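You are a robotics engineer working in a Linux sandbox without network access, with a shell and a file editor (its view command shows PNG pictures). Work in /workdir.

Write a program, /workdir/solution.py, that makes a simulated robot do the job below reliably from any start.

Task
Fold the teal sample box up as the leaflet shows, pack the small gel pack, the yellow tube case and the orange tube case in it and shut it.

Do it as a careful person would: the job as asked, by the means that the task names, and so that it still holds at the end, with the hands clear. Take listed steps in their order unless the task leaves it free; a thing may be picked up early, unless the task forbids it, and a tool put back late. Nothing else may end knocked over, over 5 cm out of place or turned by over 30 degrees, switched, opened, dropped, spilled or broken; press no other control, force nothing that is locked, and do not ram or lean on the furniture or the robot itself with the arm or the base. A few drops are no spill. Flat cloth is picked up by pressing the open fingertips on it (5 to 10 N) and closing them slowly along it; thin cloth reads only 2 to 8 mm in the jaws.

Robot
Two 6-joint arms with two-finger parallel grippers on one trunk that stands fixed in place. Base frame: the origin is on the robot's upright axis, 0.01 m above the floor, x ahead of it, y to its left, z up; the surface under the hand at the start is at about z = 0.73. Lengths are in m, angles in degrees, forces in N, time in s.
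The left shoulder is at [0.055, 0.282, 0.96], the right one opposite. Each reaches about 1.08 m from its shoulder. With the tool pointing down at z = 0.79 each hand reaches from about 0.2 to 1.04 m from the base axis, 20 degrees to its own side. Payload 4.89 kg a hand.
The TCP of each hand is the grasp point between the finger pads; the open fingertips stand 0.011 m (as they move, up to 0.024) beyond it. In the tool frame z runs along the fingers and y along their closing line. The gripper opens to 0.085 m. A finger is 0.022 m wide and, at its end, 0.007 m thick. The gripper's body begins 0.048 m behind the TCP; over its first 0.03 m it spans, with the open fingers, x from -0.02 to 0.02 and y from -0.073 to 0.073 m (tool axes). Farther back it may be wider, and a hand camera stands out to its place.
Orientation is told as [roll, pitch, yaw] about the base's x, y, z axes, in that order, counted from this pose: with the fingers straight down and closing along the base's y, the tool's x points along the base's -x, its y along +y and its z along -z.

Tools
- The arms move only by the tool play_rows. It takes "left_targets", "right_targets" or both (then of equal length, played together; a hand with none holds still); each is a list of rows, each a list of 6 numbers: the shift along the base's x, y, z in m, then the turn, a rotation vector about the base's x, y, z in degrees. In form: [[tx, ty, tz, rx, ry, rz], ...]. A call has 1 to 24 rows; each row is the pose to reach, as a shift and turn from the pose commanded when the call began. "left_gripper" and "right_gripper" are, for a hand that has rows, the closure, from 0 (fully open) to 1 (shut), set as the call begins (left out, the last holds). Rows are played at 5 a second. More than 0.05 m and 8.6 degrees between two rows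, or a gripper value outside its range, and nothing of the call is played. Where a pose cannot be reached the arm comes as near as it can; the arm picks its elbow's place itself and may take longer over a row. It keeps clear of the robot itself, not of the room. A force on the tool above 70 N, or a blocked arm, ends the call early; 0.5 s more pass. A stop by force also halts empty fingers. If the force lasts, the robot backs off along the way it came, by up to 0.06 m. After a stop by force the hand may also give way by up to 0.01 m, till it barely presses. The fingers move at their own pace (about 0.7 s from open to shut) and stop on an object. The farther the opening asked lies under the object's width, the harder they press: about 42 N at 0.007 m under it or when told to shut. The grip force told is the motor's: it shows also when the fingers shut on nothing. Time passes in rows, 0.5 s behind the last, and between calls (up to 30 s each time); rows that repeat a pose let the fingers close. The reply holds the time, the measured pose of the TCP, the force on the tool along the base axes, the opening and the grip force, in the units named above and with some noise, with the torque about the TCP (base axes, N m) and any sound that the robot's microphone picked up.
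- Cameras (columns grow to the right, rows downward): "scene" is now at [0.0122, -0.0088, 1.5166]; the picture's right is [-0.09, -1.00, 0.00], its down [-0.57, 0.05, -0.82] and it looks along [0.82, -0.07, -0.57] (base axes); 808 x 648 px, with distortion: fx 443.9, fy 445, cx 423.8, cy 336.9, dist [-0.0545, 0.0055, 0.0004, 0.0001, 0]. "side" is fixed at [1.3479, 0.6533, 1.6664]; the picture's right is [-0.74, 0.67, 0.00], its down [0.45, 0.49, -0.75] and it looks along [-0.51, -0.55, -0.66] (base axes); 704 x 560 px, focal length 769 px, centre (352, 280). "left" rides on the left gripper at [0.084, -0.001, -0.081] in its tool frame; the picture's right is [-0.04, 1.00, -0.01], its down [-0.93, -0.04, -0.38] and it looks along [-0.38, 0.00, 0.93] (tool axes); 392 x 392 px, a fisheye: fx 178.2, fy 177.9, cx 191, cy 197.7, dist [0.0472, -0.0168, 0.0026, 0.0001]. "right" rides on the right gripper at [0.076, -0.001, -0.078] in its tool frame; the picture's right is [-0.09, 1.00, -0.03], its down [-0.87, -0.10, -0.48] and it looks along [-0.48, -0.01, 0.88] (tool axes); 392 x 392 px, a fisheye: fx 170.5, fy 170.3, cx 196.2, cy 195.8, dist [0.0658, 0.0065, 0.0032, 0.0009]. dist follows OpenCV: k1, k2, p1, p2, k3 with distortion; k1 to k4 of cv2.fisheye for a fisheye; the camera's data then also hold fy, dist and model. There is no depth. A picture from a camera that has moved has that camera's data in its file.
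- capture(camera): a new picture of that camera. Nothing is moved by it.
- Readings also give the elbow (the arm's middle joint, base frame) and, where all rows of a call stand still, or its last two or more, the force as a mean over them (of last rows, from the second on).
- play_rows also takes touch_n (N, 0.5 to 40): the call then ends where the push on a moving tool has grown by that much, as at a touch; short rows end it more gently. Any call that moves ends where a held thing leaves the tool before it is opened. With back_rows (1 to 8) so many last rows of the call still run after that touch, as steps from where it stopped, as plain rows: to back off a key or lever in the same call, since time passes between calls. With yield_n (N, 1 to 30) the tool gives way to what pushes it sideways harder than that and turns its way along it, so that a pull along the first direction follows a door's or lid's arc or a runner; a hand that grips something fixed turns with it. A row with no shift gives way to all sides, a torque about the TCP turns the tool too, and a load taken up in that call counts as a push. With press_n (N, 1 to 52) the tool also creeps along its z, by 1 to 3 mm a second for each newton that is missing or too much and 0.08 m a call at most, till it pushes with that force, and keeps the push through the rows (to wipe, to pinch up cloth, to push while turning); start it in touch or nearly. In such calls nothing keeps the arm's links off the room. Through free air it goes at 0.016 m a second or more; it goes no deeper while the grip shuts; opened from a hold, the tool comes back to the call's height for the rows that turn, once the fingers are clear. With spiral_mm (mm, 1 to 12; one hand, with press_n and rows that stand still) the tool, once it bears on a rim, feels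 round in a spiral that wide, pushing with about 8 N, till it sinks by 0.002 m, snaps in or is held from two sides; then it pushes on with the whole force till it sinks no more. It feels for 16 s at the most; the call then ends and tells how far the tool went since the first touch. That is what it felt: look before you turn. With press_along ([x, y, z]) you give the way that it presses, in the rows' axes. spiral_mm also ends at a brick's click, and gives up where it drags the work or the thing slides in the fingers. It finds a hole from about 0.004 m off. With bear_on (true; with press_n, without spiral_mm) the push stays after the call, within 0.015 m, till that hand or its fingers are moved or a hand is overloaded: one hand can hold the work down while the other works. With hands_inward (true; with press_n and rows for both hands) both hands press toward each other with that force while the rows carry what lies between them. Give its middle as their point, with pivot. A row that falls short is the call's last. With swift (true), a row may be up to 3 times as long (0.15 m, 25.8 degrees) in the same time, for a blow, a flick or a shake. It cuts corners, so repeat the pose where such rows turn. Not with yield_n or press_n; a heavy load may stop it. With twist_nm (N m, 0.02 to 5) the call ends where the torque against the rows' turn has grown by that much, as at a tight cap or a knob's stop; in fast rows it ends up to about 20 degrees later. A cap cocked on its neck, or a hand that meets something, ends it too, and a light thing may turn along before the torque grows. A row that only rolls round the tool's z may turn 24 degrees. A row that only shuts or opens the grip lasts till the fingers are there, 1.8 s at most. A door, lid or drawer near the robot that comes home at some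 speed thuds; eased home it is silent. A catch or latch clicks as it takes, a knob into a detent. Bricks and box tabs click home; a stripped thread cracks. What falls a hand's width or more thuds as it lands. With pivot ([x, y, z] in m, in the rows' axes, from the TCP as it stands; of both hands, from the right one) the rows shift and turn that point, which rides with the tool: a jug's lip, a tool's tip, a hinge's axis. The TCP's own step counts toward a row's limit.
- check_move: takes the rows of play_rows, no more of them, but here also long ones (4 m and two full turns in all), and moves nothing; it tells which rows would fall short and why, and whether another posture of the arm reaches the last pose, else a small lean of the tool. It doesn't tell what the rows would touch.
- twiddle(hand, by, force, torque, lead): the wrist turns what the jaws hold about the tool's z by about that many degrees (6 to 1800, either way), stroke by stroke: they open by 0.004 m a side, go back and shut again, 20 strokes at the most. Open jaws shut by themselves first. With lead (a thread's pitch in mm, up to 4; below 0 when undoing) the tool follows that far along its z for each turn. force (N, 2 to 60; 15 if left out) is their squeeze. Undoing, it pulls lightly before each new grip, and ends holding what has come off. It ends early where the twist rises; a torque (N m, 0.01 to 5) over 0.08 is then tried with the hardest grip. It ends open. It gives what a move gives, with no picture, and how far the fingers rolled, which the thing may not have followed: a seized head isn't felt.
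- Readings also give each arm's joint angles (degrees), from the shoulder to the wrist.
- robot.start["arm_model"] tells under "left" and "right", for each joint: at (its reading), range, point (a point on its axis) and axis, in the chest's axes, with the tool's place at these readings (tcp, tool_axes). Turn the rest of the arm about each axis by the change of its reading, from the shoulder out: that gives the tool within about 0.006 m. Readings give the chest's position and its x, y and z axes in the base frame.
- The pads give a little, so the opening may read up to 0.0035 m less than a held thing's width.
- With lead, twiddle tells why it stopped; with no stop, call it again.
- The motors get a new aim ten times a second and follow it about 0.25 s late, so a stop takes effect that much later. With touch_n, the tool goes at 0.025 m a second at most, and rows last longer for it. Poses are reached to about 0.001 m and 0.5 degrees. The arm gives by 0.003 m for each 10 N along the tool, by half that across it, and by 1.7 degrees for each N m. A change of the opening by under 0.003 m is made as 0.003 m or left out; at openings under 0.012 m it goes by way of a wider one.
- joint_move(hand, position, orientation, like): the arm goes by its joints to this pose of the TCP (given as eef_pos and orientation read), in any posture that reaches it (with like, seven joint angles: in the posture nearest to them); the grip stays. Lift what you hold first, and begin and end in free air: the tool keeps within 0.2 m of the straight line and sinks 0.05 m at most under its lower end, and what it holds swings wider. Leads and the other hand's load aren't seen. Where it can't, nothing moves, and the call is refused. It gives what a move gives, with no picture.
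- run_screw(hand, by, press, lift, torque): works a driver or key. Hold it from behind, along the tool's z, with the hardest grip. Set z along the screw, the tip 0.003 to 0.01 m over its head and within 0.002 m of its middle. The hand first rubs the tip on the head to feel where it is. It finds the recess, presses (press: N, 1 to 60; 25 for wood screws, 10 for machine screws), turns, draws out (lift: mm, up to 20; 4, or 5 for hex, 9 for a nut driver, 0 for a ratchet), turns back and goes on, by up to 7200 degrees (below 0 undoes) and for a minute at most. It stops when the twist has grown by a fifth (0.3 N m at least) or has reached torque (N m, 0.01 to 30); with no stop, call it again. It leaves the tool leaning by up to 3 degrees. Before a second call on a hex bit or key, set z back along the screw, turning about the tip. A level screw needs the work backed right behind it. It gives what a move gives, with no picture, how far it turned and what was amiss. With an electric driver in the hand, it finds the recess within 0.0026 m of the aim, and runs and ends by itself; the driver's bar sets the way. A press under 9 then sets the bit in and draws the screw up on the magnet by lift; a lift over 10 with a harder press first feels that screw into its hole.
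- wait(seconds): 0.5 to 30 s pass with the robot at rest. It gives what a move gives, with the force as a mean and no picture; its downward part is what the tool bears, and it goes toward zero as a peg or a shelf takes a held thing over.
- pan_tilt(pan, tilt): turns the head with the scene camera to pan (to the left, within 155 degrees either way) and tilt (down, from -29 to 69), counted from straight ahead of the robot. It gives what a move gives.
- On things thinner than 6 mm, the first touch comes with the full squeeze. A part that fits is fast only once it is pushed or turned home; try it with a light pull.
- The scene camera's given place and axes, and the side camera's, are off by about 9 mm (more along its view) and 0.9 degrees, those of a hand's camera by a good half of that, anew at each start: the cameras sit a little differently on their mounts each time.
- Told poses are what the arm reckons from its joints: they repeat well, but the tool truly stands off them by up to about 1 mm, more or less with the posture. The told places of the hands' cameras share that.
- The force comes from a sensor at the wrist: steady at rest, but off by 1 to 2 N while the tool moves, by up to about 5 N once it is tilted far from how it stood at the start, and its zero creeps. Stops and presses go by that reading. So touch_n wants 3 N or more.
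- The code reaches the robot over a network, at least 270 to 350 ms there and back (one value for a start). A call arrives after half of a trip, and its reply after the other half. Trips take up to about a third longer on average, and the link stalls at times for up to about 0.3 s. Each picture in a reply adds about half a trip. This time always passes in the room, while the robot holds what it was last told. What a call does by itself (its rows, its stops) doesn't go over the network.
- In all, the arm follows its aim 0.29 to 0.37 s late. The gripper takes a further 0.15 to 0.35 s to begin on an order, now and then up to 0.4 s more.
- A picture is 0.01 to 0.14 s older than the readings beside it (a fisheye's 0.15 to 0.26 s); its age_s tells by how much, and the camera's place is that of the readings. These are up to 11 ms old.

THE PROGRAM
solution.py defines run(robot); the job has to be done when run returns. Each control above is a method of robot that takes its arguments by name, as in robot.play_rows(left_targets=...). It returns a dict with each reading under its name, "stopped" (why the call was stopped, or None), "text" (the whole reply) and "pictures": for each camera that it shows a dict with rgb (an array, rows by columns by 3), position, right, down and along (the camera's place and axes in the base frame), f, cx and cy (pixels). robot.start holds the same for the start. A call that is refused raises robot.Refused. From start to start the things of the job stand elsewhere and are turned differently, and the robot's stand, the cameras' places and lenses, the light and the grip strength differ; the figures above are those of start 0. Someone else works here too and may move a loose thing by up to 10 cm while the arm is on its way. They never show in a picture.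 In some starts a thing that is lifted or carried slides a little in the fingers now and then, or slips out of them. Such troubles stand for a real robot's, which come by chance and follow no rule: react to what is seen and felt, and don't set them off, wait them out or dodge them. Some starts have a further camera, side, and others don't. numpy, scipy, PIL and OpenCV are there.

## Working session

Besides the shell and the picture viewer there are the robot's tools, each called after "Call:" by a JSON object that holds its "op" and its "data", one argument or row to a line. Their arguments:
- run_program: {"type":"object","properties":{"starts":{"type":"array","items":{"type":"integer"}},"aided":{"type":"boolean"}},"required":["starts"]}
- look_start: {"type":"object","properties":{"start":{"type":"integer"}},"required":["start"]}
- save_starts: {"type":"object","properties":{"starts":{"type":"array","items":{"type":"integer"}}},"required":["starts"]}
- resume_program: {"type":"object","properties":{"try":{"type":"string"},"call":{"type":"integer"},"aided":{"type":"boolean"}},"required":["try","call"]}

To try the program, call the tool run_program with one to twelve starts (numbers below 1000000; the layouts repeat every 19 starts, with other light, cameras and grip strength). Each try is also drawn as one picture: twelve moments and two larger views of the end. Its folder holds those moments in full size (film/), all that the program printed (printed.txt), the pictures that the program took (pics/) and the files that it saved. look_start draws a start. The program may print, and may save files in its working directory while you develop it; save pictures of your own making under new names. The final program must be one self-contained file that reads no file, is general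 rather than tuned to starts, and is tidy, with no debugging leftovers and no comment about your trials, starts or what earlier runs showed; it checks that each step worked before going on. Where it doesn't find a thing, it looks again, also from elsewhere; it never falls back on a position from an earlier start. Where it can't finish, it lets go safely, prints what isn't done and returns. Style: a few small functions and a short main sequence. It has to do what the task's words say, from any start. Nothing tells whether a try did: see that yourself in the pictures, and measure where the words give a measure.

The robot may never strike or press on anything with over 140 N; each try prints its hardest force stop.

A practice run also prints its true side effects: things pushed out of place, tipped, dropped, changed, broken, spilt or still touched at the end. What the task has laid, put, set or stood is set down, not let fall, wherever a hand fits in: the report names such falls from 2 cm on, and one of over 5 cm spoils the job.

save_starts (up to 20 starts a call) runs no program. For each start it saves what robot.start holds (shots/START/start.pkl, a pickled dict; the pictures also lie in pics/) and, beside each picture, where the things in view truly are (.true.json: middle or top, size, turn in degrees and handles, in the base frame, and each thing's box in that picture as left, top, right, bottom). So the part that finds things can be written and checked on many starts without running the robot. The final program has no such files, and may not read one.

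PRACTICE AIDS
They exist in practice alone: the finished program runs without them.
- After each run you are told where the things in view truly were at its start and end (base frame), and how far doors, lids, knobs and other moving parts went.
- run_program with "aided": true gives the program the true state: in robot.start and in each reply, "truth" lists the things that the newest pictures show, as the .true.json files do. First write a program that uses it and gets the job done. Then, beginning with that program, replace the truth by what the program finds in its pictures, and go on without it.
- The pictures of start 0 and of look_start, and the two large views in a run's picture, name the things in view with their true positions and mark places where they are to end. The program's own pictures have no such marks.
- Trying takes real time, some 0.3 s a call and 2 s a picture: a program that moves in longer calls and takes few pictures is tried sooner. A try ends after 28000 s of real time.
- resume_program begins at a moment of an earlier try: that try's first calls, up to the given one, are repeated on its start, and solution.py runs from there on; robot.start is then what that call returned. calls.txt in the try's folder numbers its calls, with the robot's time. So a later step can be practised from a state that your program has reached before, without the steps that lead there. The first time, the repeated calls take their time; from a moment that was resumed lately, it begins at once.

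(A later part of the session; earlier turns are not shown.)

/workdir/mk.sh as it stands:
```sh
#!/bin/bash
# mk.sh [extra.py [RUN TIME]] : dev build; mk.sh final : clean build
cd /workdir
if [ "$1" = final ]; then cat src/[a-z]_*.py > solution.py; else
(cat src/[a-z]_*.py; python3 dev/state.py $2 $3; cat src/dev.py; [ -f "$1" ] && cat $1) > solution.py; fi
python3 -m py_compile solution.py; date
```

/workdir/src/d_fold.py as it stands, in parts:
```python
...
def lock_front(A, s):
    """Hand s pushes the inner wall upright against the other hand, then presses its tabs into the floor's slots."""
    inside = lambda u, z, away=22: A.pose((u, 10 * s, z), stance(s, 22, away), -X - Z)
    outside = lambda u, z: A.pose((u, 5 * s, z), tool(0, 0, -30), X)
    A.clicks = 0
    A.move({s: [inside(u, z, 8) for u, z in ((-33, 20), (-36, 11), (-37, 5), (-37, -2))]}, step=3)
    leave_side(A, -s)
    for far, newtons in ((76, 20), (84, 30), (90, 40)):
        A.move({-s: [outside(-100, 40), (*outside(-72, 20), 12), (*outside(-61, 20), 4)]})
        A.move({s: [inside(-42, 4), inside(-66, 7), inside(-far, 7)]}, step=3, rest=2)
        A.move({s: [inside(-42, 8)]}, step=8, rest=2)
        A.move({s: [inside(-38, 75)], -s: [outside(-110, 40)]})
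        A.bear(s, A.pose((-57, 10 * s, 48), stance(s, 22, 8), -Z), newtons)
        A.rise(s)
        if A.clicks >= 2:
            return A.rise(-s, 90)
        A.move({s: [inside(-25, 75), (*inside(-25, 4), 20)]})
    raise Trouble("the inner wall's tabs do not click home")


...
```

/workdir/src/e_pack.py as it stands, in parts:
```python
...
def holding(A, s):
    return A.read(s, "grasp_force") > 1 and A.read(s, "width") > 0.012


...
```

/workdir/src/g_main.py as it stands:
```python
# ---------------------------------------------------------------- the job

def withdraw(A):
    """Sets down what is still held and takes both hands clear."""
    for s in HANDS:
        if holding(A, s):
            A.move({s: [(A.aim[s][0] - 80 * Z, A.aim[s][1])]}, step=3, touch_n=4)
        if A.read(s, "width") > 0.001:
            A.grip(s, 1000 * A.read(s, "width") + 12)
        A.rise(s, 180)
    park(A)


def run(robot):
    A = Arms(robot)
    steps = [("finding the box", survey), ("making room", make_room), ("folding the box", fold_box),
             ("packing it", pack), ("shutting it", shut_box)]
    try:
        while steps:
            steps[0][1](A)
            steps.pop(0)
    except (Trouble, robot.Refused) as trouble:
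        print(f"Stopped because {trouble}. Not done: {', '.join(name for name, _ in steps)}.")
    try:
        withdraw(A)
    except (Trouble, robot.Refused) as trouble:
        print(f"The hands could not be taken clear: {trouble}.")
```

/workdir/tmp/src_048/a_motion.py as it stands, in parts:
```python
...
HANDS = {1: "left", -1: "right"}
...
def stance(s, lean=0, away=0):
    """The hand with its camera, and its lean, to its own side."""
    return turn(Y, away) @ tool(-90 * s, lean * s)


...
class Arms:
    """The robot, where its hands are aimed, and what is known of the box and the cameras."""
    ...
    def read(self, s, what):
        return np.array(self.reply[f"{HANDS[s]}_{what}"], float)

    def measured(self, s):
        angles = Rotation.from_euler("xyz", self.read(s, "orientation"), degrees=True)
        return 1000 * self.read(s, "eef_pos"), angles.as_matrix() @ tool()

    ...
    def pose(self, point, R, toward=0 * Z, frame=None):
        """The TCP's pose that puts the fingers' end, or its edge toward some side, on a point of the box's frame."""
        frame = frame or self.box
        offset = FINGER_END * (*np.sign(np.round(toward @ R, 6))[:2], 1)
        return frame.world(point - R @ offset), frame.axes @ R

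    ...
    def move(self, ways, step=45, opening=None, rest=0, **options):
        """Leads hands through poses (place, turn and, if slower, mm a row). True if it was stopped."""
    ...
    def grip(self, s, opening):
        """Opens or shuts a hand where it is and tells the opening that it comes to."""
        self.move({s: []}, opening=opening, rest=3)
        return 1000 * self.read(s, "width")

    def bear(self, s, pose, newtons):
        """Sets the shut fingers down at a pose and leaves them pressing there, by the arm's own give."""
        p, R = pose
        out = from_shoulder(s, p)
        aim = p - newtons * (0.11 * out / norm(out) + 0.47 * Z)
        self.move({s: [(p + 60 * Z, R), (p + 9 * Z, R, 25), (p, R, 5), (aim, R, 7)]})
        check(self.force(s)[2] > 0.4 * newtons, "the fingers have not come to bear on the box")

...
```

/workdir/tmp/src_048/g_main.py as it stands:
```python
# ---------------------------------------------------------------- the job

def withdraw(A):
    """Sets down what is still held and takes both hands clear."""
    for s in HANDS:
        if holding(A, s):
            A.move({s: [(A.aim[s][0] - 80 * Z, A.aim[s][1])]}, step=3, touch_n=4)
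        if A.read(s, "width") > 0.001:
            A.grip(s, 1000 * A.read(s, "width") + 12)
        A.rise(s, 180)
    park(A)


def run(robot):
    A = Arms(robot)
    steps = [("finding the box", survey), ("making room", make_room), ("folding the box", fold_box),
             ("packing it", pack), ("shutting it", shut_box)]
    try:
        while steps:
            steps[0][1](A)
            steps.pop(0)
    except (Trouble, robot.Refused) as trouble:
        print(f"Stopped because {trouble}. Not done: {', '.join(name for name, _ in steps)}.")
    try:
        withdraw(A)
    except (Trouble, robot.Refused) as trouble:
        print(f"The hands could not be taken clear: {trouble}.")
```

```bash
cd /workdir && cat dev/dry.py | head -120
```

```text
"""Dry run of src/: IK, joint limits and hand-to-hand clearance, with perfect vision. usage: dry.py start..."""
import sys, os, pickle, glob, json, inspect, numpy as np
sys.path.insert(0,'/workdir/dev')
from ik import Arm
from scipy.spatial.transform import Rotation as Ro
T0=np.diag([-1.,1,-1])
def spheres(w):
    h=w/2; S=[]
    for sg in (1,-1):
        for d,y,r in ((6,h+2,7),(18,h+3,9),(32,h+5,11),(50,h*.8+17,15),(68,h*.5+32,17),(88,h*.25+45,19),(110,36,20)):
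            S.append((0,sg*y,24-d,r))
    S+=[(0,0,24-95,24),(0,0,24-125,38),(0,0,24-155,40),(0,0,24-195,46),(0,0,24-245,58),(0,0,24-290,58),(84,0,-92,24),(65,0,-120,20),(-40,0,-140,20)]
    return np.array(S,float)
class Refused(Exception): pass
class Mock:
    Refused=Refused
    def __init__(s,start):
        s.start=start; s.t=0; s.n=0; s.pics=0; s.worst={}
        s.p={h:(1000*np.array(start[h+'_eef_pos']),Ro.from_euler('xyz',start[h+'_orientation'],degrees=True).as_matrix()@T0) for h in('left','right')}
        s.w={h:1000*start[h+'_width'] for h in s.p}; s.arm={h:Arm(start,h) for h in s.p}
    def reply(s):
        r=dict(s.start,time_s=s.t,stopped=None,text='click click')
        for h,(p,R) in s.p.items():
            r[h+'_eef_pos']=p/1000; r[h+'_orientation']=Ro.from_matrix(R@T0.T).as_euler('xyz',degrees=True); r[h+'_width']=s.w[h]/1000; r[h+'_ft_force']=[90*(s.n%3==0),0,60]; r[h+'_grasp_force']=20
        return r
    def note(s,k,v,who):
        if v<s.worst.get((k,who),(1e9,))[0]: s.worst[k,who]=(v,s.extra)
    def play_rows(s,**k):
        p0=dict(s.p); n=max(len(k.get(h+'_targets',[])) for h in p0); w0=dict(s.w)
        f=sys._getframe(2)
        while f.f_code.co_name in('felt','grip','bear','rise','hold','<lambda>'): f=f.f_back
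        who='%s:%d'%(f.f_code.co_name,f.f_lineno)
        for h in p0:
            if h+'_gripper' in k: s.w[h]=85*(1-k[h+'_gripper'])
        if 'touch_n' in k: n=n*8//18
        for i in range(n):
            for h in p0:
                if h+'_targets' in k:
                    r=np.array(k[h+'_targets'][i]); s.p[h]=(p0[h][0]+1000*r[:3],Ro.from_rotvec(r[3:],degrees=True).as_matrix()@p0[h][1])
                    if True:
                        a=s.arm[h]; q,e=a.ik(*s.p[h]); s.extra=h[0]
                        if e>1: s.note('FAIL',-e,who)
                        else: a.q=q; s.note('elbow',np.degrees(q[2]),who); s.note('roll',175-abs(np.degrees(q[5])),who)
            C={}
            for h,(p,R) in s.p.items():
                S=spheres(max(s.w[h],w0[h]) if i<5 else s.w[h]); P=s.arm[h].fk(s.arm[h].q)[2]; top=p-242*R[:,2]
                E=np.array([(top+P[4])/2,P[4],(P[3]+P[4])/2,P[3],.8*P[3]+.2*P[2],.6*P[3]+.4*P[2]])
                C[h]=(np.r_[p+S[:,:3]@R.T,E],np.r_[S[:,3],[55]*6])
            D=np.linalg.norm(C['left'][0][:,None]-C['right'][0],axis=2)-C['left'][1][:,None]-C['right'][1]
            s.extra=tuple(map(int,np.unravel_index(D.argmin(),D.shape))); s.note('clear',D.min(),who)
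        s.t+=n/5+.9; s.n+=1
        return dict(s.reply(),stopped='touch' if 'touch_n' in k else None)
    def wait(s,seconds): s.t+=seconds; return s.reply()
LIM={'FAIL':0,'elbow':float(os.environ.get('ELBOW',30)),'roll':10,'clear':float(os.environ.get('LIMIT',20))}
tb=json.load(open('/workdir/dev/truebox.json'))
for arg in sys.argv[1:]:
    m={}; exec(compile(''.join(open(f).read() for f in sorted(glob.glob('/workdir/src/[a-z]_*.py'))),'sol','exec'),m)
    k=arg if ',' not in arg else '0'
    R=Mock(pickle.load(open('/workdir/shots/%s/start.pkl'%k,'rb')))
    T=np.array(tb[k] if ',' not in arg else eval(arg)); A=m['Arms'](R); A.box=A.home=m['Frame'](1000*T[:3]-[0,0,1.5],T[3])
    m['look']=m['check']=lambda *a:None; m['norm']=np.linalg.norm
    felt=m['Arms'].felt; m['Arms'].felt=lambda A,*a:felt(A,*a)+(0 if sys._getframe(1).f_code.co_name=='shut_box' else 9*-(sys._getframe(1).f_locals['way'] if sys._getframe(1).f_code.co_name=='fold_ear' else -1))
    tf=m['tuck_flap']; m['tuck_flap']=lambda *a:tf(*a) or True
    m['park'](A); m['fold_box'](A); m['shut_box'](A)
    print(arg,'calls',R.n,'time %.0f'%R.t,*['| %s %s %.0f %s'%(k,w,v,x) for (k,w),(v,x) in R.worst.items() if v<LIM[k]])
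```

```bash
cd /workdir && python3 - <<'E'
import re
p='src/d_fold.py'; t=open(p).read()
t=t.replace("A.bear(s, A.pose((-57, 10 * s, 48), stance(s, 22, 8), -Z), newtons)","A.bear(s, A.pose((-54, 10 * s, 48), stance(s, 22), -Z), newtons)")
open(p,'w').write(t)
E
LIMIT=10 ELBOW=15 timeout 550 python3 dev/dry.py 0 1 2 3 4 5 6 7 8 9 10 11 12 13 14 15 16 17 18
```

```text
0 calls 148 time 366 | clear lock_front:484 2 (11, 3) | clear lock_front:485 7 (11, 3)
1 calls 148 time 366 | clear lock_front:484 2 (11, 3) | clear lock_front:485 7 (11, 3) | clear lock_front:490 2 (24, 18) | clear fold_back_wall:521 6 (24, 5) | clear fold_back_wall:522 5 (24, 5)
2 calls 148 time 366 | clear lock_front:484 2 (10, 4) | clear lock_front:485 7 (10, 4) | clear lock_front:490 2 (18, 24) | clear fold_back_wall:521 10 (12, 24) | clear fold_back_wall:522 9 (12, 24)
3 calls 148 time 365 | clear lock_front:484 2 (10, 4) | clear lock_front:485 7 (10, 4)
4 calls 148 time 365 | clear lock_front:484 2 (10, 4) | clear lock_front:485 7 (10, 4)
5 calls 148 time 365 | clear lock_front:484 2 (11, 3) | clear lock_front:485 7 (11, 3)
6 calls 148 time 365 | clear lock_front:484 2 (11, 3) | clear lock_front:485 7 (11, 3)
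7 calls 148 time 367 | clear lock_front:484 2 (11, 3) | clear lock_front:485 7 (11, 3)
8 calls 148 time 365 | clear lock_front:484 2 (10, 4) | clear lock_front:485 7 (10, 4)
9 calls 148 time 365 | clear lock_front:484 2 (11, 3) | clear lock_front:485 7 (11, 3)
10 calls 148 time 365 | roll leave_side:470 10 l | clear lock_front:484 2 (10, 4) | clear lock_front:485 7 (10, 4)
11 calls 148 time 365 | clear lock_front:484 2 (11, 3) | clear lock_front:485 7 (11, 3) | clear lock_front:490 8 (24, 18)
12 calls 148 time 366 | clear lock_front:484 2 (11, 3) | clear lock_front:485 7 (11, 3)
13 calls 148 time 367 | clear lock_front:484 2 (11, 3) | clear lock_front:485 7 (11, 3)
14 calls 148 time 366 | clear lock_front:484 2 (11, 3) | clear lock_front:485 7 (11, 3)
15 calls 148 time 365 | clear lock_front:484 2 (10, 4) | clear lock_front:485 7 (10, 4)
16 calls 148 time 366 | clear lock_front:484 2 (10, 4) | clear lock_front:485 7 (10, 4)
17 calls 148 time 365 | clear lock_front:484 2 (10, 4) | clear lock_front:485 7 (10, 4)
18 calls 148 time 366 | clear lock_front:484 2 (11, 3) | clear lock_front:485 7 (11, 3)
```

```bash
cd /workdir && python3 - <<'E'
p='src/d_fold.py'; t=open(p).read()
t=t.replace("-s: [outside(-110, 40)]})","-s: [outside(-125, 40)]})")
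open(p,'w').write(t)
open('src/g_main.py','w').write('''# ---------------------------------------------------------------- the job

def let_go(A):
    """Sets down what a hand still holds and opens the fingers."""
    for s in HANDS:
        if holding(A, s):
            A.move({s: [(A.aim[s][0] - 80 * Z, A.aim[s][1])]}, step=3, touch_n=4)
        if A.read(s, "width") > 0.001:
            A.grip(s, 1000 * A.read(s, "width") + 12)


def lift_hands(A):
    A.move({s: [(A.measured(s)[0] + 120 * Z, A.aim[s][1])] for s in HANDS}, step=20)


def attempt(A, step):
    """Runs a step and tells whether it worked."""
    try:
        step(A)
    except (Trouble, A.robot.Refused) as trouble:
        print(f"Stopped in {step.__name__}: {trouble}.")
        return False
    return True


def run(robot):
    A = Arms(robot)
    to_do = [(survey, "finding the box"), (make_room, "making room"), (fold_box, "folding the box"),
             (pack, "packing it"), (shut_box, "shutting it")]
    while to_do and attempt(A, to_do[0][0]):
        to_do.pop(0)
    for step in (let_go, lift_hands, park):
        attempt(A, step)
    if to_do:
        print(f"Not done: {', '.join(name for _, name in to_do)}.")
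''')
E
LIMIT=10 ELBOW=15 timeout 550 python3 dev/dry.py 1 2 11 10; ./mk.sh
```

```text
1 calls 148 time 366 | clear lock_front:484 2 (11, 3) | clear lock_front:485 7 (11, 3) | clear fold_back_wall:521 6 (24, 5) | clear fold_back_wall:522 5 (24, 5)
2 calls 148 time 366 | clear lock_front:484 2 (10, 4) | clear lock_front:485 7 (10, 4) | clear fold_back_wall:521 10 (12, 24) | clear fold_back_wall:522 9 (12, 24)
11 calls 148 time 365 | clear lock_front:484 2 (11, 3) | clear lock_front:485 7 (11, 3)
10 calls 148 time 365 | roll leave_side:470 10 l | clear lock_front:484 2 (10, 4) | clear lock_front:485 7 (10, 4)
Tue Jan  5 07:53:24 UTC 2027
```

Call:
{"op": "run_program", "data": {
  "starts": [21,24,35,22,26,27,28,29,31,34],
  "aided": true
}}

```text
start 21: the program ran to its end; ended at 640 s after 319 calls; force stops 0; side effects: none; picture: runs/052_start21/film.png
truly, at the start (base frame, m): teal sample box middle [0.709, 0.044, 0.739], turned -53.0 degrees; small gel pack middle [0.687, 0.228, 0.746]; teal sample box inside top [0.71, 0.045, 0.74], turned -53.0 degrees; yellow tube case middle [0.673, -0.23, 0.747], turned 22.0 degrees; orange tube case middle [0.878, -0.172, 0.747], turned -68.0 degrees; teal sample box left back ear middle [0.707, 0.185, 0.739], turned to 0.0 degrees (shut 90.0, open 0.0); teal sample box left side middle [0.64, 0.135, 0.739], turned to 0.0 degrees (shut 90.0, open 0.0); teal sample box right front ear middle [0.709, -0.099, 0.739], turned to -0.0 degrees (shut 90.0, open 0.0); teal sample box left lid wing middle [0.779, 0.227, 0.739], turned to 0.0 degrees (shut 90.0, open 0.0); teal sample box inner wall middle [0.601, -0.038, 0.739], turned to 0.0 degrees (shut 90.0, open 0.0); teal sample box left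 front ear middle [0.571, 0.082, 0.739], turned to -0.0 degrees (shut 90.0, open 0.0); teal sample box wall top middle [0.621, -0.023, 0.739], turned to -0.0 degrees (shut 90.0, open 0.0); teal sample box front wall middle [0.642, -0.007, 0.739], turned to -0.0 degrees (shut 90.0, open 0.0); teal sample box right side middle [0.778, -0.047, 0.739], turned to 0.0 degrees (shut 90.0, open 0.0); teal sample box back wall middle [0.776, 0.095, 0.739], turned to -0.0 degrees (shut 90.0, open 0.0); teal sample box lid middle [0.839, 0.142, 0.739], turned to -0.0 degrees (shut 90.0, open 0.0)
truly, at the end (base frame, m): teal sample box middle [0.653, 0.002, 0.739], turned -52.0 degrees; small gel pack middle [0.624, 0.05, 0.749]; teal sample box inside top [0.655, 0.003, 0.74], turned -52.0 degrees; yellow tube case middle [0.692, -0.041, 0.75], turned -52.0 degrees; orange tube case middle [0.658, 0.002, 0.75], turned -53.0 degrees; teal sample box left side middle [0.598, 0.075, 0.761], turned to 90.0 degrees (shut 90.0, open 0.0); teal sample box left lid wing middle [0.605, 0.072, 0.767], turned to 96.9 degrees (shut 90.0, open 0.0); teal sample box right front ear middle [0.645, -0.083, 0.761], turned to 89.6 degrees (shut 90.0, open 0.0); teal sample box left back ear middle [0.66, 0.09, 0.761], turned to 89.4 degrees (shut 90.0, open 0.0); teal sample box wall top middle [0.607, -0.033, 0.784], turned to 86.5 degrees (shut 90.0, open 0.0); teal sample box front wall middle [0.604, -0.035, 0.761], turned to 89.3 degrees (shut 90.0, open 0.0); teal sample box inner wall middle [0.61, -0.031, 0.762], turned to 92.6 degrees (shut 90.0, open 0.0)
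truly, parts that move: teal sample box left back ear turns from 90 (shut) to 0 (open) degrees: 0 at the start, -52.4 to 166.2 on the way, 89.4 at the end; teal sample box left side turns from 90 (shut) to 0 (open) degrees: 0 at the start, 0 to 152.7 on the way, 90 at the end; teal sample box right front ear turns from 90 (shut) to 0 (open) degrees: -0 at the start, -30.8 to 125.7 on the way, 89.6 at the end; teal sample box left lid wing turns from 90 (shut) to 0 (open) degrees: 0 at the start, 0 to 172 on the way, 96.9 at the end; teal sample box inner wall turns from 90 (shut) to 0 (open) degrees: 0 at the start, -1 to 108.3 on the way, 92.6 at the end; teal sample box left front ear turns from 90 (shut) to 0 (open) degrees: -0 at the start, -52.4 to 128.3 on the way, 89.6 at the end; teal sample box wall top turns from 90 (shut) to 0 (open) degrees: -0 at the start, -0 to 98.6 on the way, 86.5 at the end; teal sample box front wall turns from 90 (shut) to 0 (open) degrees: -0 at the start, -0 to 90.6 on the way, 89.3 at the end

start 24: the program ran to its end; ended at 581 s after 295 calls; force stops 0; side effects: none; picture: runs/052_start24/film.png
truly, at the start (base frame, m): teal sample box middle [0.642, 0.024, 0.74], turned -93.0 degrees; small gel pack middle [0.628, 0.225, 0.747]; teal sample box inside top [0.644, 0.024, 0.741], turned -93.0 degrees; yellow tube case middle [0.591, -0.243, 0.749], turned -70.0 degrees; orange tube case middle [0.701, -0.211, 0.749], turned 46.0 degrees; teal sample box left side middle [0.648, 0.138, 0.74], turned to 0.0 degrees (shut 90.0, open 0.0); teal sample box left front ear middle [0.562, 0.143, 0.74], turned to -0.0 degrees (shut 90.0, open 0.0); teal sample box left back ear middle [0.732, 0.134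, 0.74], turned to 0.0 degrees (shut 90.0, open 0.0); teal sample box front wall middle [0.558, 0.029, 0.74], turned to -0.0 degrees (shut 90.0, open 0.0); teal sample box wall top middle [0.532, 0.03, 0.74], turned to -0.0 degrees (shut 90.0, open 0.0); teal sample box back wall middle [0.727, 0.02, 0.74], turned to -0.0 degrees (shut 90.0, open 0.0); teal sample box left lid wing middle [0.813, 0.119, 0.74], turned to 0.0 degrees (shut 90.0, open 0.0); teal sample box inner wall middle [0.507, 0.031, 0.74], turned to 0.0 degrees (shut 90.0, open 0.0); teal sample box right back ear middle [0.72, -0.094, 0.74], turned to 0.0 degrees (shut 90.0, open 0.0); teal sample box right side middle [0.637, -0.09, 0.74], turned to 0.0 degrees (shut 90.0, open 0.0); teal sample box right lid wing middle [0.803, -0.087, 0.74], turned to 0.0 degrees (shut 90.0, open 0.0)
truly, at the end (base frame, m): teal sample box middle [0.576, 0.03, 0.74], turned -94.0 degrees; small gel pack middle [0.585, 0.084, 0.75]; teal sample box inside top [0.578, 0.03, 0.741], turned -94.0 degrees; yellow tube case middle [0.577, -0.028, 0.752], turned -94.0 degrees; orange tube case middle [0.58, 0.025, 0.752], turned 86.0 degrees; teal sample box left side middle [0.582, 0.121, 0.763], turned to 90.2 degrees (shut 90.0, open 0.0); teal sample box left lid wing middle [0.586, 0.114, 0.771], turned to 96.8 degrees (shut 90.0, open 0.0); teal sample box left front ear middle [0.522, 0.096, 0.762], turned to 89.6 degrees (shut 90.0, open 0.0); teal sample box left back ear middle [0.639, 0.092, 0.762], turned to 89.4 degrees (shut 90.0, open 0.0); teal sample box right side middle [0.57, -0.062, 0.763], turned to 89.7 degrees (shut 90.0, open 0.0); teal sample box right lid wing middle [0.575, -0.055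, 0.771], turned to 96.8 degrees (shut 90.0, open 0.0); teal sample box wall top middle [0.518, 0.034, 0.785], turned to 84.4 degrees (shut 90.0, open 0.0); teal sample box lid flap middle [0.526, 0.033, 0.771], turned to 88.4 degrees (shut 90.0, open 0.0); teal sample box front wall middle [0.514, 0.034, 0.763], turned to 89.4 degrees (shut 90.0, open 0.0); teal sample box inner wall middle [0.522, 0.033, 0.764], turned to 94.7 degrees (shut 90.0, open 0.0); teal sample box lid middle [0.584, 0.029, 0.787], turned to 90.7 degrees (shut 90.0, open 0.0)
truly, parts that move: teal sample box left side turns from 90 (shut) to 0 (open) degrees: 0 at the start, 0 to 147.9 on the way, 90.2 at the end; teal sample box left front ear turns from 90 (shut) to 0 (open) degrees: -0 at the start, -33.6 to 127.8 on the way, 89.6 at the end; teal sample box left back ear turns from 90 (shut) to 0 (open) degrees: 0 at the start, -33.6 to 167.3 on the way, 89.4 at the end; teal sample box front wall turns from 90 (shut) to 0 (open) degrees: -0 at the start, -0 to 90.6 on the way, 89.4 at the end; teal sample box wall top turns from 90 (shut) to 0 (open) degrees: -0 at the start, -0 to 98.4 on the way, 84.4 at the end; teal sample box back wall turns from 90 (shut) to 0 (open) degrees: -0 at the start, -0.4 to 90.6 on the way, 87 at the end; teal sample box left lid wing turns from 90 (shut) to 0 (open) degrees: 0 at the start, 0 to 172 on the way, 96.8 at the end; teal sample box inner wall turns from 90 (shut) to 0 (open) degrees: 0 at the start, -1.4 to 109.2 on the way, 94.7 at the end

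start 35: the program ran to its end; ended at 655 s after 332 calls; force stops 0; side effects: none; picture: runs/052_start35/film.png
truly, at the start (base frame, m): teal sample box middle [0.651, 0.208, 0.747], turned -64.0 degrees; small gel pack middle [0.617, 0.404, 0.756]; teal sample box inside top [0.652, 0.208, 0.749], turned -64.0 degrees; yellow tube case middle [0.751, -0.049, 0.757], turned -169.0 degrees; orange tube case middle [0.577, -0.072, 0.757], turned 55.0 degrees; teal sample box left back ear middle [0.676, 0.347, 0.747], turned to 0.0 degrees (shut 90.0, open 0.0); teal sample box left lid wing middle [0.754, 0.374, 0.747], turned to 0.0 degrees (shut 90.0, open 0.0); teal sample box left side middle [0.601, 0.31, 0.747], turned to 0.0 degrees (shut 90.0, open 0.0); teal sample box back wall middle [0.726, 0.245, 0.747], turned to -0.0 degrees (shut 90.0, open 0.0); teal sample box left front ear middle [0.523, 0.272, 0.747], turned to -0.0 degrees (shut 90.0, open 0.0); teal sample box lid middle [0.797, 0.28, 0.747], turned to -0.0 degrees (shut 90.0, open 0.0); teal sample box lid flap middle [0.864, 0.312, 0.747], turned to 0.0 degrees (shut 90.0, open 0.0); teal sample box right front ear middle [0.623, 0.067, 0.747], turned to -0.0 degrees (shut 90.0, open 0.0); teal lab t-shirt middle [0.81, 0.644, 0.792], its own corners (two of the hem, then the upper outer ends) [[0.842, 0.745, 0.748], [0.827, 0.713, 0.747], [0.761, 0.736, 0.776], [0.775, 0.736, 0.75]], the middle of its top edge [0.795, 0.584, 0.825], 12% lying open; teal sample box front wall middle [0.575, 0.171, 0.747], turned to -0.0 degrees (shut 90.0, open 0.0); teal sample box wall top middle [0.552, 0.159, 0.747], turned to -0.0 degrees (shut 90.0, open 0.0)
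truly, at the end (base frame, m): teal sample box middle [0.596, 0.175, 0.747], turned -63.0 degrees; small gel pack middle [0.578, 0.228, 0.759]; teal sample box inside top [0.597, 0.176, 0.749], turned -63.0 degrees; yellow tube case middle [0.625, 0.126, 0.76], turned 117.0 degrees; orange tube case middle [0.597, 0.174, 0.76], turned -63.0 degrees; teal sample box left lid wing middle [0.561, 0.253, 0.775], turned to 96.0 degrees (shut 90.0, open 0.0); teal sample box left side middle [0.554, 0.257, 0.77], turned to 90.0 degrees (shut 90.0, open 0.0); teal sample box left back ear middle [0.617, 0.261, 0.77], turned to 89.4 degrees (shut 90.0, open 0.0); teal sample box left front ear middle [0.515, 0.204, 0.77], turned to 89.6 degrees (shut 90.0, open 0.0); teal sample box lid middle [0.602, 0.179, 0.792], turned to 93.4 degrees (shut 90.0, open 0.0); teal sample box wall top middle [0.544, 0.149, 0.793], turned to 83.0 degrees (shut 90.0, open 0.0); teal sample box lid flap middle [0.551, 0.152, 0.773], turned to 86.2 degrees (shut 90.0, open 0.0); teal sample box inner wall middle [0.547, 0.15, 0.771], turned to 96.0 degrees (shut 90.0, open 0.0); teal sample box front wall middle [0.541, 0.147, 0.77], turned to 89.4 degrees (shut 90.0, open 0.0); teal sample box back wall middle [0.651, 0.204, 0.77], turned to 87.2 degrees (shut 90.0, open 0.0); teal sample box right back ear middle [0.678, 0.144, 0.77], turned to 89.4 degrees (shut 90.0, open 0.0)
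truly, parts that move: teal sample box left back ear turns from 90 (shut) to 0 (open) degrees: 0 at the start, -47.4 to 165.3 on the way, 89.4 at the end; teal sample box left lid wing turns from 90 (shut) to 0 (open) degrees: 0 at the start, 0 to 172 on the way, 96 at the end; teal sample box left side turns from 90 (shut) to 0 (open) degrees: 0 at the start, 0 to 151.3 on the way, 90 at the end; teal sample box back wall turns from 90 (shut) to 0 (open) degrees: -0 at the start, -0.4 to 90.6 on the way, 87.2 at the end; teal sample box left front ear turns from 90 (shut) to 0 (open) degrees: -0 at the start, -47.4 to 125.2 on the way, 89.6 at the end; teal sample box lid turns from 90 (shut) to 0 (open) degrees: -0 at the start, -0.3 to 93.4 on the way, 93.4 at the end; teal sample box lid flap turns from 90 (shut) to 0 (open) degrees: 0 at the start, 0 to 105.2 on the way, 86.2 at the end; teal sample box right front ear turns from 90 (shut) to 0 (open) degrees: -0 at the start, -34.8 to 124.5 on the way, 89.6 at the end

start 22: the program ran to its end; ended at 504 s after 248 calls; force stops 0; side effects: none; picture: runs/052_start22/film.png
truly, at the start (base frame, m): teal sample box middle [0.61, 0.046, 0.735], turned -85.0 degrees; small gel pack middle [0.611, 0.216, 0.743]; teal sample box inside top [0.612, 0.046, 0.737], turned -85.0 degrees; yellow tube case middle [0.584, -0.238, 0.743], turned 179.0 degrees; orange tube case middle [0.695, -0.205, 0.743], turned -179.0 degrees; teal sample box left front ear middle [0.514, 0.152, 0.735], turned to -0.0 degrees (shut 90.0, open 0.0); teal sample box left side middle [0.6, 0.159, 0.735], turned to 0.0 degrees (shut 90.0, open 0.0); teal sample box front wall middle [0.526, 0.039, 0.735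], turned to -0.0 degrees (shut 90.0, open 0.0); teal sample box wall top middle [0.5, 0.036, 0.735], turned to -0.0 degrees (shut 90.0, open 0.0); teal sample box left back ear middle [0.684, 0.166, 0.735], turned to 0.0 degrees (shut 90.0, open 0.0); teal sample box inner wall middle [0.475, 0.034, 0.735], turned to 0.0 degrees (shut 90.0, open 0.0); teal sample box back wall middle [0.694, 0.053, 0.735], turned to -0.0 degrees (shut 90.0, open 0.0); teal sample box left lid wing middle [0.766, 0.163, 0.735], turned to 0.0 degrees (shut 90.0, open 0.0); teal sample box right front ear middle [0.533, -0.075, 0.735], turned to -0.0 degrees (shut 90.0, open 0.0); teal sample box right side middle [0.619, -0.068, 0.735], turned to 0.0 degrees (shut 90.0, open 0.0); teal sample box lid middle [0.773, 0.059, 0.735], turned to -0.0 degrees (shut 90.0, open 0.0)
truly, at the end (base frame, m): teal sample box middle [0.546, 0.041, 0.735], turned -85.0 degrees; small gel pack middle [0.609, 0.247, 0.743]; teal sample box inside top [0.547, 0.041, 0.737], turned -85.0 degrees; yellow tube case middle [0.584, -0.238, 0.743], turned 179.0 degrees; orange tube case middle [0.695, -0.205, 0.743], turned -179.0 degrees; teal sample box left side middle [0.538, 0.132, 0.758], turned to 89.9 degrees (shut 90.0, open 0.0); teal sample box left lid wing middle [0.677, 0.137, 0.807], turned to 97.0 degrees (shut 90.0, open 0.0); teal sample box left front ear middle [0.482, 0.099, 0.758], turned to 89.6 degrees (shut 90.0, open 0.0); teal sample box left back ear middle [0.599, 0.111, 0.758], turned to 87.6 degrees (shut 90.0, open 0.0); teal lab t-shirt middle [0.827, 0.46, 0.78], its own corners (two of the hem, then the upper outer ends) [[0.869, 0.558, 0.736], [0.851, 0.527, 0.735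], [0.788, 0.557, 0.764], [0.802, 0.556, 0.738]], the middle of its top edge [0.805, 0.402, 0.813], 12% lying open; teal sample box wall top middle [0.487, 0.036, 0.781], turned to 87.3 degrees (shut 90.0, open 0.0); teal sample box right side middle [0.553, -0.05, 0.758], turned to 90.5 degrees (shut 90.0, open 0.0); teal sample box inner wall middle [0.491, 0.036, 0.759], turned to 91.7 degrees (shut 90.0, open 0.0); teal sample box front wall middle [0.484, 0.035, 0.758], turned to 89.4 degrees (shut 90.0, open 0.0); teal sample box right front ear middle [0.493, -0.027, 0.758], turned to 89.6 degrees (shut 90.0, open 0.0); teal sample box back wall middle [0.626, 0.047, 0.748], turned to 34.2 degrees (shut 90.0, open 0.0)
truly, parts that move: teal sample box left front ear turns from 90 (shut) to 0 (open) degrees: -0 at the start, -42.5 to 126.3 on the way, 89.6 at the end; teal sample box left side turns from 90 (shut) to 0 (open) degrees: 0 at the start, 0 to 150 on the way, 89.9 at the end; teal sample box front wall turns from 90 (shut) to 0 (open) degrees: -0 at the start, -0 to 90.6 on the way, 89.4 at the end; teal sample box wall top turns from 90 (shut) to 0 (open) degrees: -0 at the start, -0 to 98.2 on the way, 87.3 at the end; teal sample box left back ear turns from 90 (shut) to 0 (open) degrees: 0 at the start, -42.5 to 166.2 on the way, 87.6 at the end; teal sample box inner wall turns from 90 (shut) to 0 (open) degrees: 0 at the start, -1.4 to 108.5 on the way, 91.7 at the end; teal sample box back wall turns from 90 (shut) to 0 (open) degrees: -0 at the start, -0.3 to 84.4 on the way, 34.2 at the end; teal sample box left lid wing turns from 90 (shut) to 0 (open) degrees: 0 at the start, 0 to 172 on the way, 97 at the end
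Stopped in pack: the small gel pack is not found.
Not done: packing it, shutting it.

start 26: the program ran to its end; ended at 631 s after 311 calls; force stops 0; side effects: none; picture: runs/052_start26/film.png
truly, at the start (base frame, m): teal sample box middle [0.758, -0.122, 0.736], turned -102.0 degrees; small gel pack middle [0.684, 0.132, 0.743]; teal sample box inside top [0.76, -0.123, 0.737], turned -102.0 degrees; yellow tube case middle [0.776, -0.345, 0.744], turned 175.0 degrees; orange tube case middle [0.558, -0.349, 0.744], turned -172.0 degrees; teal sample box right front ear middle [0.65, -0.216, 0.736], turned to -0.0 degrees (shut 90.0, open 0.0); teal sample box right side middle [0.735, -0.234, 0.736], turned to 0.0 degrees (shut 90.0, open 0.0); teal sample box left front ear middle [0.697, 0.007, 0.736], turned to -0.0 degrees (shut 90.0, open 0.0); teal sample box right back ear middle [0.817, -0.251, 0.736], turned to 0.0 degrees (shut 90.0, open 0.0); teal sample box inner wall middle [0.626, -0.094, 0.736], turned to 0.0 degrees (shut 90.0, open 0.0); teal sample box left side middle [0.782, -0.011, 0.736], turned to 0.0 degrees (shut 90.0, open 0.0); teal sample box wall top middle [0.651, -0.1, 0.736], turned to -0.0 degrees (shut 90.0, open 0.0); teal sample box front wall middle [0.676, -0.105, 0.736], turned to -0.0 degrees (shut 90.0, open 0.0); teal sample box right lid wing middle [0.9, -0.258, 0.736], turned to 0.0 degrees (shut 90.0, open 0.0); teal sample box left back ear middle [0.864, -0.028, 0.736], turned to 0.0 degrees (shut 90.0, open 0.0); teal sample box back wall middle [0.841, -0.14, 0.736], turned to -0.0 degrees (shut 90.0, open 0.0)
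truly, at the end (base frame, m): teal sample box middle [0.695, -0.108, 0.736], turned -103.0 degrees; small gel pack middle [0.713, -0.056, 0.747]; teal sample box inside top [0.697, -0.109, 0.737], turned -103.0 degrees; yellow tube case middle [0.688, -0.165, 0.747], turned 77.0 degrees; orange tube case middle [0.7, -0.113, 0.747], turned 77.0 degrees; teal sample box right side middle [0.674, -0.197, 0.759], turned to 90.0 degrees (shut 90.0, open 0.0); teal sample box right lid wing middle [0.68, -0.192, 0.765], turned to 96.4 degrees (shut 90.0, open 0.0); teal sample box right front ear middle [0.624, -0.156, 0.758], turned to 89.6 degrees (shut 90.0, open 0.0); teal sample box wall top middle [0.638, -0.095, 0.781], turned to 83.6 degrees (shut 90.0, open 0.0); teal sample box right back ear middle [0.737, -0.186, 0.758], turned to 89.4 degrees (shut 90.0, open 0.0); teal sample box lid flap middle [0.646, -0.097, 0.764], turned to 87.3 degrees (shut 90.0, open 0.0); teal sample box front wall middle [0.635, -0.094, 0.759], turned to 89.4 degrees (shut 90.0, open 0.0); teal sample box inner wall middle [0.642, -0.096, 0.76], turned to 95.4 degrees (shut 90.0, open 0.0); teal sample box lid middle [0.702, -0.11, 0.782], turned to 92.1 degrees (shut 90.0, open 0.0)
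truly, parts that move: teal sample box right front ear turns from 90 (shut) to 0 (open) degrees: -0 at the start, -42.2 to 127.1 on the way, 89.6 at the end; teal sample box right side turns from 90 (shut) to 0 (open) degrees: 0 at the start, 0 to 150 on the way, 90 at the end; teal sample box left front ear turns from 90 (shut) to 0 (open) degrees: -0 at the start, -28.2 to 126.8 on the way, 89.6 at the end; teal sample box right back ear turns from 90 (shut) to 0 (open) degrees: 0 at the start, -42.2 to 166.1 on the way, 89.4 at the end; teal sample box inner wall turns from 90 (shut) to 0 (open) degrees: 0 at the start, -0.5 to 109.1 on the way, 95.4 at the end; teal sample box left side turns from 90 (shut) to 0 (open) degrees: 0 at the start, 0 to 146.7 on the way, 90.2 at the end; teal sample box wall top turns from 90 (shut) to 0 (open) degrees: -0 at the start, -0 to 98.5 on the way, 83.6 at the end; teal sample box front wall turns from 90 (shut) to 0 (open) degrees: -0 at the start, -0 to 91 on the way, 89.4 at the end

start 27: the program ran to its end; ended at 637 s after 314 calls; force stops 0; side effects: none; picture: runs/052_start27/film.png
truly, at the start (base frame, m): teal sample box middle [0.621, 0.009, 0.747], turned -74.0 degrees; small gel pack middle [0.606, 0.213, 0.756]; teal sample box inside top [0.623, 0.01, 0.749], turned -74.0 degrees; yellow tube case middle [0.596, -0.227, 0.757], turned 145.0 degrees; orange tube case middle [0.748, -0.214, 0.757], turned -24.0 degrees; teal sample box left back ear middle [0.67, 0.142, 0.747], turned to 0.0 degrees (shut 90.0, open 0.0); teal sample box left side middle [0.589, 0.119, 0.747], turned to 0.0 degrees (shut 90.0, open 0.0); teal sample box left lid wing middle [0.752, 0.155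, 0.747], turned to 0.0 degrees (shut 90.0, open 0.0); teal sample box left front ear middle [0.506, 0.095, 0.747], turned to -0.0 degrees (shut 90.0, open 0.0); teal lab t-shirt middle [0.814, 0.458, 0.792], its own corners (two of the hem, then the upper outer ends) [[0.851, 0.557, 0.748], [0.835, 0.526, 0.747], [0.769, 0.553, 0.777], [0.783, 0.552, 0.75]], the middle of its top edge [0.795, 0.399, 0.825], 12% lying open; teal sample box back wall middle [0.702, 0.033, 0.747], turned to -0.0 degrees (shut 90.0, open 0.0); teal sample box lid middle [0.778, 0.055, 0.747], turned to -0.0 degrees (shut 90.0, open 0.0); teal sample box lid flap middle [0.849, 0.076, 0.747], turned to 0.0 degrees (shut 90.0, open 0.0); teal sample box front wall middle [0.54, -0.014, 0.747], turned to -0.0 degrees (shut 90.0, open 0.0); teal sample box right front ear middle [0.569, -0.124, 0.747], turned to -0.0 degrees (shut 90.0, open 0.0); teal sample box right side middle [0.653, -0.1, 0.747], turned to 0.0 degrees (shut 90.0, open 0.0)
truly, at the end (base frame, m): teal sample box middle [0.558, -0.011, 0.747], turned -74.0 degrees; small gel pack middle [0.546, 0.043, 0.759]; teal sample box inside top [0.559, -0.01, 0.749], turned -74.0 degrees; yellow tube case middle [0.577, -0.065, 0.76], turned 106.0 degrees; orange tube case middle [0.561, -0.012, 0.76], turned -74.0 degrees; teal sample box right front ear middle [0.519, -0.087, 0.77], turned to 89.6 degrees (shut 90.0, open 0.0); teal sample box right side middle [0.583, -0.098, 0.77], turned to 90.5 degrees (shut 90.0, open 0.0); teal sample box right lid wing middle [0.586, -0.091, 0.776], turned to 97.2 degrees (shut 90.0, open 0.0); teal sample box left side middle [0.532, 0.077, 0.77], turned to 89.8 degrees (shut 90.0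, open 0.0); teal lab t-shirt middle [0.814, 0.458, 0.792], its own corners (two of the hem, then the upper outer ends) [[0.851, 0.557, 0.748], [0.835, 0.526, 0.747], [0.769, 0.553, 0.777], [0.783, 0.552, 0.75]], the middle of its top edge [0.795, 0.399, 0.825], 12% lying open; teal sample box left lid wing middle [0.538, 0.072, 0.776], turned to 97.1 degrees (shut 90.0, open 0.0); teal sample box left back ear middle [0.595, 0.069, 0.77], turned to 89.4 degrees (shut 90.0, open 0.0); teal sample box wall top middle [0.501, -0.027, 0.793], turned to 87.9 degrees (shut 90.0, open 0.0); teal sample box left front ear middle [0.484, 0.033, 0.77], turned to 89.6 degrees (shut 90.0, open 0.0); teal sample box front wall middle [0.498, -0.028, 0.77], turned to 89.3 degrees (shut 90.0, open 0.0); teal sample box lid flap middle [0.509, -0.025, 0.773], turned to 86.4 degrees (shut 90.0, open 0.0)
truly, parts that move: teal sample box left back ear turns from 90 (shut) to 0 (open) degrees: 0 at the start, -42.9 to 166.7 on the way, 89.4 at the end; teal sample box left side turns from 90 (shut) to 0 (open) degrees: 0 at the start, 0 to 150.1 on the way, 89.8 at the end; teal sample box left lid wing turns from 90 (shut) to 0 (open) degrees: 0 at the start, 0 to 172 on the way, 97.1 at the end; teal sample box left front ear turns from 90 (shut) to 0 (open) degrees: -0 at the start, -42.9 to 126.9 on the way, 89.6 at the end; teal sample box back wall turns from 90 (shut) to 0 (open) degrees: -0 at the start, -0.2 to 90.6 on the way, 87.2 at the end; teal sample box lid turns from 90 (shut) to 0 (open) degrees: -0 at the start, -0.3 to 93.2 on the way, 93.2 at the end; teal sample box lid flap turns from 90 (shut) to 0 (open) degrees: 0 at the start, 0 to 110.4 on the way, 86.4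 at the end; teal sample box front wall turns from 90 (shut) to 0 (open) degrees: -0 at the start, -0 to 90.6 on the way, 89.3 at the end

start 28: the program ran to its end; ended at 581 s after 296 calls; force stops 0; side effects: none; picture: runs/052_start28/film.png
truly, at the start (base frame, m): teal sample box middle [0.724, -0.017, 0.751], turned -98.0 degrees; small gel pack middle [0.699, 0.193, 0.759]; teal sample box inside top [0.726, -0.018, 0.753], turned -98.0 degrees; yellow tube case middle [0.786, -0.283, 0.759], turned 149.0 degrees; orange tube case middle [0.671, -0.264, 0.759], turned -149.0 degrees; teal sample box left front ear middle [0.655, 0.108, 0.751], turned to -0.0 degrees (shut 90.0, open 0.0); teal sample box left side middle [0.741, 0.096, 0.751], turned to 0.0 degrees (shut 90.0, open 0.0); teal sample box inner wall middle [0.59, 0.002, 0.751], turned to 0.0 degrees (shut 90.0, open 0.0); teal sample box wall top middle [0.615, -0.001, 0.751], turned to -0.0 degrees (shut 90.0, open 0.0); teal sample box front wall middle [0.641, -0.005, 0.751], turned to -0.0 degrees (shut 90.0, open 0.0); teal sample box left back ear middle [0.823, 0.083, 0.751], turned to 0.0 degrees (shut 90.0, open 0.0); teal sample box back wall middle [0.807, -0.03, 0.751], turned to -0.0 degrees (shut 90.0, open 0.0); teal sample box right front ear middle [0.622, -0.118, 0.751], turned to -0.0 degrees (shut 90.0, open 0.0); teal sample box right side middle [0.708, -0.13, 0.751], turned to 0.0 degrees (shut 90.0, open 0.0); teal sample box left lid wing middle [0.903, 0.061, 0.751], turned to 0.0 degrees (shut 90.0, open 0.0); teal sample box right back ear middle [0.79, -0.142, 0.751], turned to 0.0 degrees (shut 90.0, open 0.0)
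truly, at the end (base frame, m): teal sample box middle [0.657, -0.003, 0.751], turned -100.0 degrees; small gel pack middle [0.671, 0.051, 0.762]; teal sample box inside top [0.659, -0.003, 0.753], turned -100.0 degrees; yellow tube case middle [0.653, -0.06, 0.762], turned 80.0 degrees; orange tube case middle [0.662, -0.008, 0.762], turned 79.0 degrees; teal sample box right side middle [0.642, -0.093, 0.774], turned to 90.0 degrees (shut 90.0, open 0.0); teal sample box right lid wing middle [0.647, -0.088, 0.781], turned to 96.7 degrees (shut 90.0, open 0.0); teal sample box left front ear middle [0.61, 0.069, 0.774], turned to 89.6 degrees (shut 90.0, open 0.0); teal sample box right front ear middle [0.589, -0.055, 0.774], turned to 89.6 degrees (shut 90.0, open 0.0); teal sample box left side middle [0.672, 0.087, 0.774], turned to 90.2 degrees (shut 90.0, open 0.0); teal sample box left lid wing middle [0.675, 0.08, 0.781], turned to 96.7 degrees (shut 90.0, open 0.0); teal sample box right back ear middle [0.704, -0.078, 0.774], turned to 89.4 degrees (shut 90.0, open 0.0)
truly, parts that move: teal sample box left front ear turns from 90 (shut) to 0 (open) degrees: -0 at the start, -29.1 to 127.5 on the way, 89.6 at the end; teal sample box left side turns from 90 (shut) to 0 (open) degrees: 0 at the start, 0 to 146.9 on the way, 90.2 at the end; teal sample box inner wall turns from 90 (shut) to 0 (open) degrees: 0 at the start, -1.2 to 108.9 on the way, 96.7 at the end; teal sample box wall top turns from 90 (shut) to 0 (open) degrees: -0 at the start, -0 to 98.2 on the way, 82.3 at the end; teal sample box front wall turns from 90 (shut) to 0 (open) degrees: -0 at the start, -0 to 90.6 on the way, 89.4 at the end; teal sample box left back ear turns from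 90 (shut) to 0 (open) degrees: 0 at the start, -29 to 167.9 on the way, 89.4 at the end; teal sample box back wall turns from 90 (shut) to 0 (open) degrees: -0 at the start, -0.3 to 90.6 on the way, 87.1 at the end; teal sample box right front ear turns from 90 (shut) to 0 (open) degrees: -0 at the start, -43.8 to 126.2 on the way, 89.6 at the end

start 29: the program ran to its end; ended at 627 s after 313 calls; force stops 0; side effects: none; picture: runs/052_start29/film.png
truly, at the start (base frame, m): teal sample box middle [0.701, 0.041, 0.746], turned -85.0 degrees; small gel pack middle [0.664, 0.206, 0.754]; teal sample box inside top [0.703, 0.041, 0.747], turned -85.0 degrees; yellow tube case middle [0.536, -0.187, 0.755], turned 157.0 degrees; orange tube case middle [0.767, -0.227, 0.755], turned -80.0 degrees; teal sample box left front ear middle [0.605, 0.148, 0.746], turned to -0.0 degrees (shut 90.0, open 0.0); teal sample box left side middle [0.692, 0.155, 0.746], turned to 0.0 degrees (shut 90.0, open 0.0); teal sample box left back ear middle [0.775, 0.162, 0.746], turned to 0.0 degrees (shut 90.0, open 0.0); teal sample box front wall middle [0.617, 0.034, 0.746], turned to -0.0 degrees (shut 90.0, open 0.0); teal sample box wall top middle [0.591, 0.032, 0.746], turned to -0.0 degrees (shut 90.0, open 0.0); teal sample box inner wall middle [0.566, 0.03, 0.746], turned to 0.0 degrees (shut 90.0, open 0.0); teal sample box right front ear middle [0.624, -0.08, 0.746], turned to -0.0 degrees (shut 90.0, open 0.0); teal sample box back wall middle [0.785, 0.048, 0.746], turned to -0.0 degrees (shut 90.0, open 0.0); teal sample box left lid wing middle [0.858, 0.158, 0.746], turned to 0.0 degrees (shut 90.0, open 0.0); teal sample box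 right side middle [0.711, -0.073, 0.746], turned to 0.0 degrees (shut 90.0, open 0.0); teal lab t-shirt middle [0.892, 0.445, 0.79], its own corners (two of the hem, then the upper outer ends) [[0.94, 0.54, 0.746], [0.921, 0.51, 0.746], [0.859, 0.544, 0.775], [0.872, 0.542, 0.748]], the middle of its top edge [0.867, 0.388, 0.823], 12% lying open
truly, at the end (base frame, m): teal sample box middle [0.634, 0.035, 0.746], turned -85.0 degrees; small gel pack middle [0.634, 0.091, 0.758]; teal sample box inside top [0.636, 0.035, 0.747], turned -85.0 degrees; yellow tube case middle [0.644, -0.02, 0.758], turned 96.0 degrees; orange tube case middle [0.638, 0.035, 0.758], turned -85.0 degrees; teal sample box left side middle [0.626, 0.126, 0.769], turned to 89.8 degrees (shut 90.0, open 0.0); teal sample box left lid wing middle [0.631, 0.12, 0.776], turned to 97.0 degrees (shut 90.0, open 0.0); teal sample box left front ear middle [0.57, 0.092, 0.769], turned to 89.6 degrees (shut 90.0, open 0.0); teal sample box left back ear middle [0.686, 0.106, 0.768], turned to 89.4 degrees (shut 90.0, open 0.0); teal sample box wall top middle [0.576, 0.03, 0.791], turned to 86.8 degrees (shut 90.0, open 0.0); teal sample box lid flap middle [0.584, 0.03, 0.776], turned to 88.0 degrees (shut 90.0, open 0.0); teal sample box right side middle [0.643, -0.056, 0.769], turned to 90.3 degrees (shut 90.0, open 0.0); teal sample box right front ear middle [0.582, -0.033, 0.768], turned to 89.6 degrees (shut 90.0, open 0.0); teal sample box front wall middle [0.573, 0.029, 0.769], turned to 89.3 degrees (shut 90.0, open 0.0); teal sample box inner wall middle [0.58, 0.03, 0.769], turned to 92.3 degrees (shut 90.0, open 0.0); teal sample box right lid wing middle [0.646, -0.049, 0.776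], turned to 97.0 degrees (shut 90.0, open 0.0)
truly, parts that move: teal sample box left front ear turns from 90 (shut) to 0 (open) degrees: -0 at the start, -35.6 to 126.8 on the way, 89.6 at the end; teal sample box left side turns from 90 (shut) to 0 (open) degrees: 0 at the start, 0 to 148.4 on the way, 89.8 at the end; teal sample box left back ear turns from 90 (shut) to 0 (open) degrees: 0 at the start, -35.5 to 166.3 on the way, 89.4 at the end; teal sample box front wall turns from 90 (shut) to 0 (open) degrees: -0 at the start, -0 to 90.6 on the way, 89.3 at the end; teal sample box wall top turns from 90 (shut) to 0 (open) degrees: -0 at the start, -0 to 98.4 on the way, 86.8 at the end; teal sample box inner wall turns from 90 (shut) to 0 (open) degrees: 0 at the start, -1.4 to 109.4 on the way, 92.3 at the end; teal sample box right front ear turns from 90 (shut) to 0 (open) degrees: -0 at the start, -32.2 to 126.1 on the way, 89.6 at the end; teal sample box back wall turns from 90 (shut) to 0 (open) degrees: -0 at the start, -0.3 to 90.6 on the way, 87.1 at the end

start 31: the program ran to its end; ended at 623 s after 313 calls; force stops 0; side effects: none; picture: runs/052_start31/film.png
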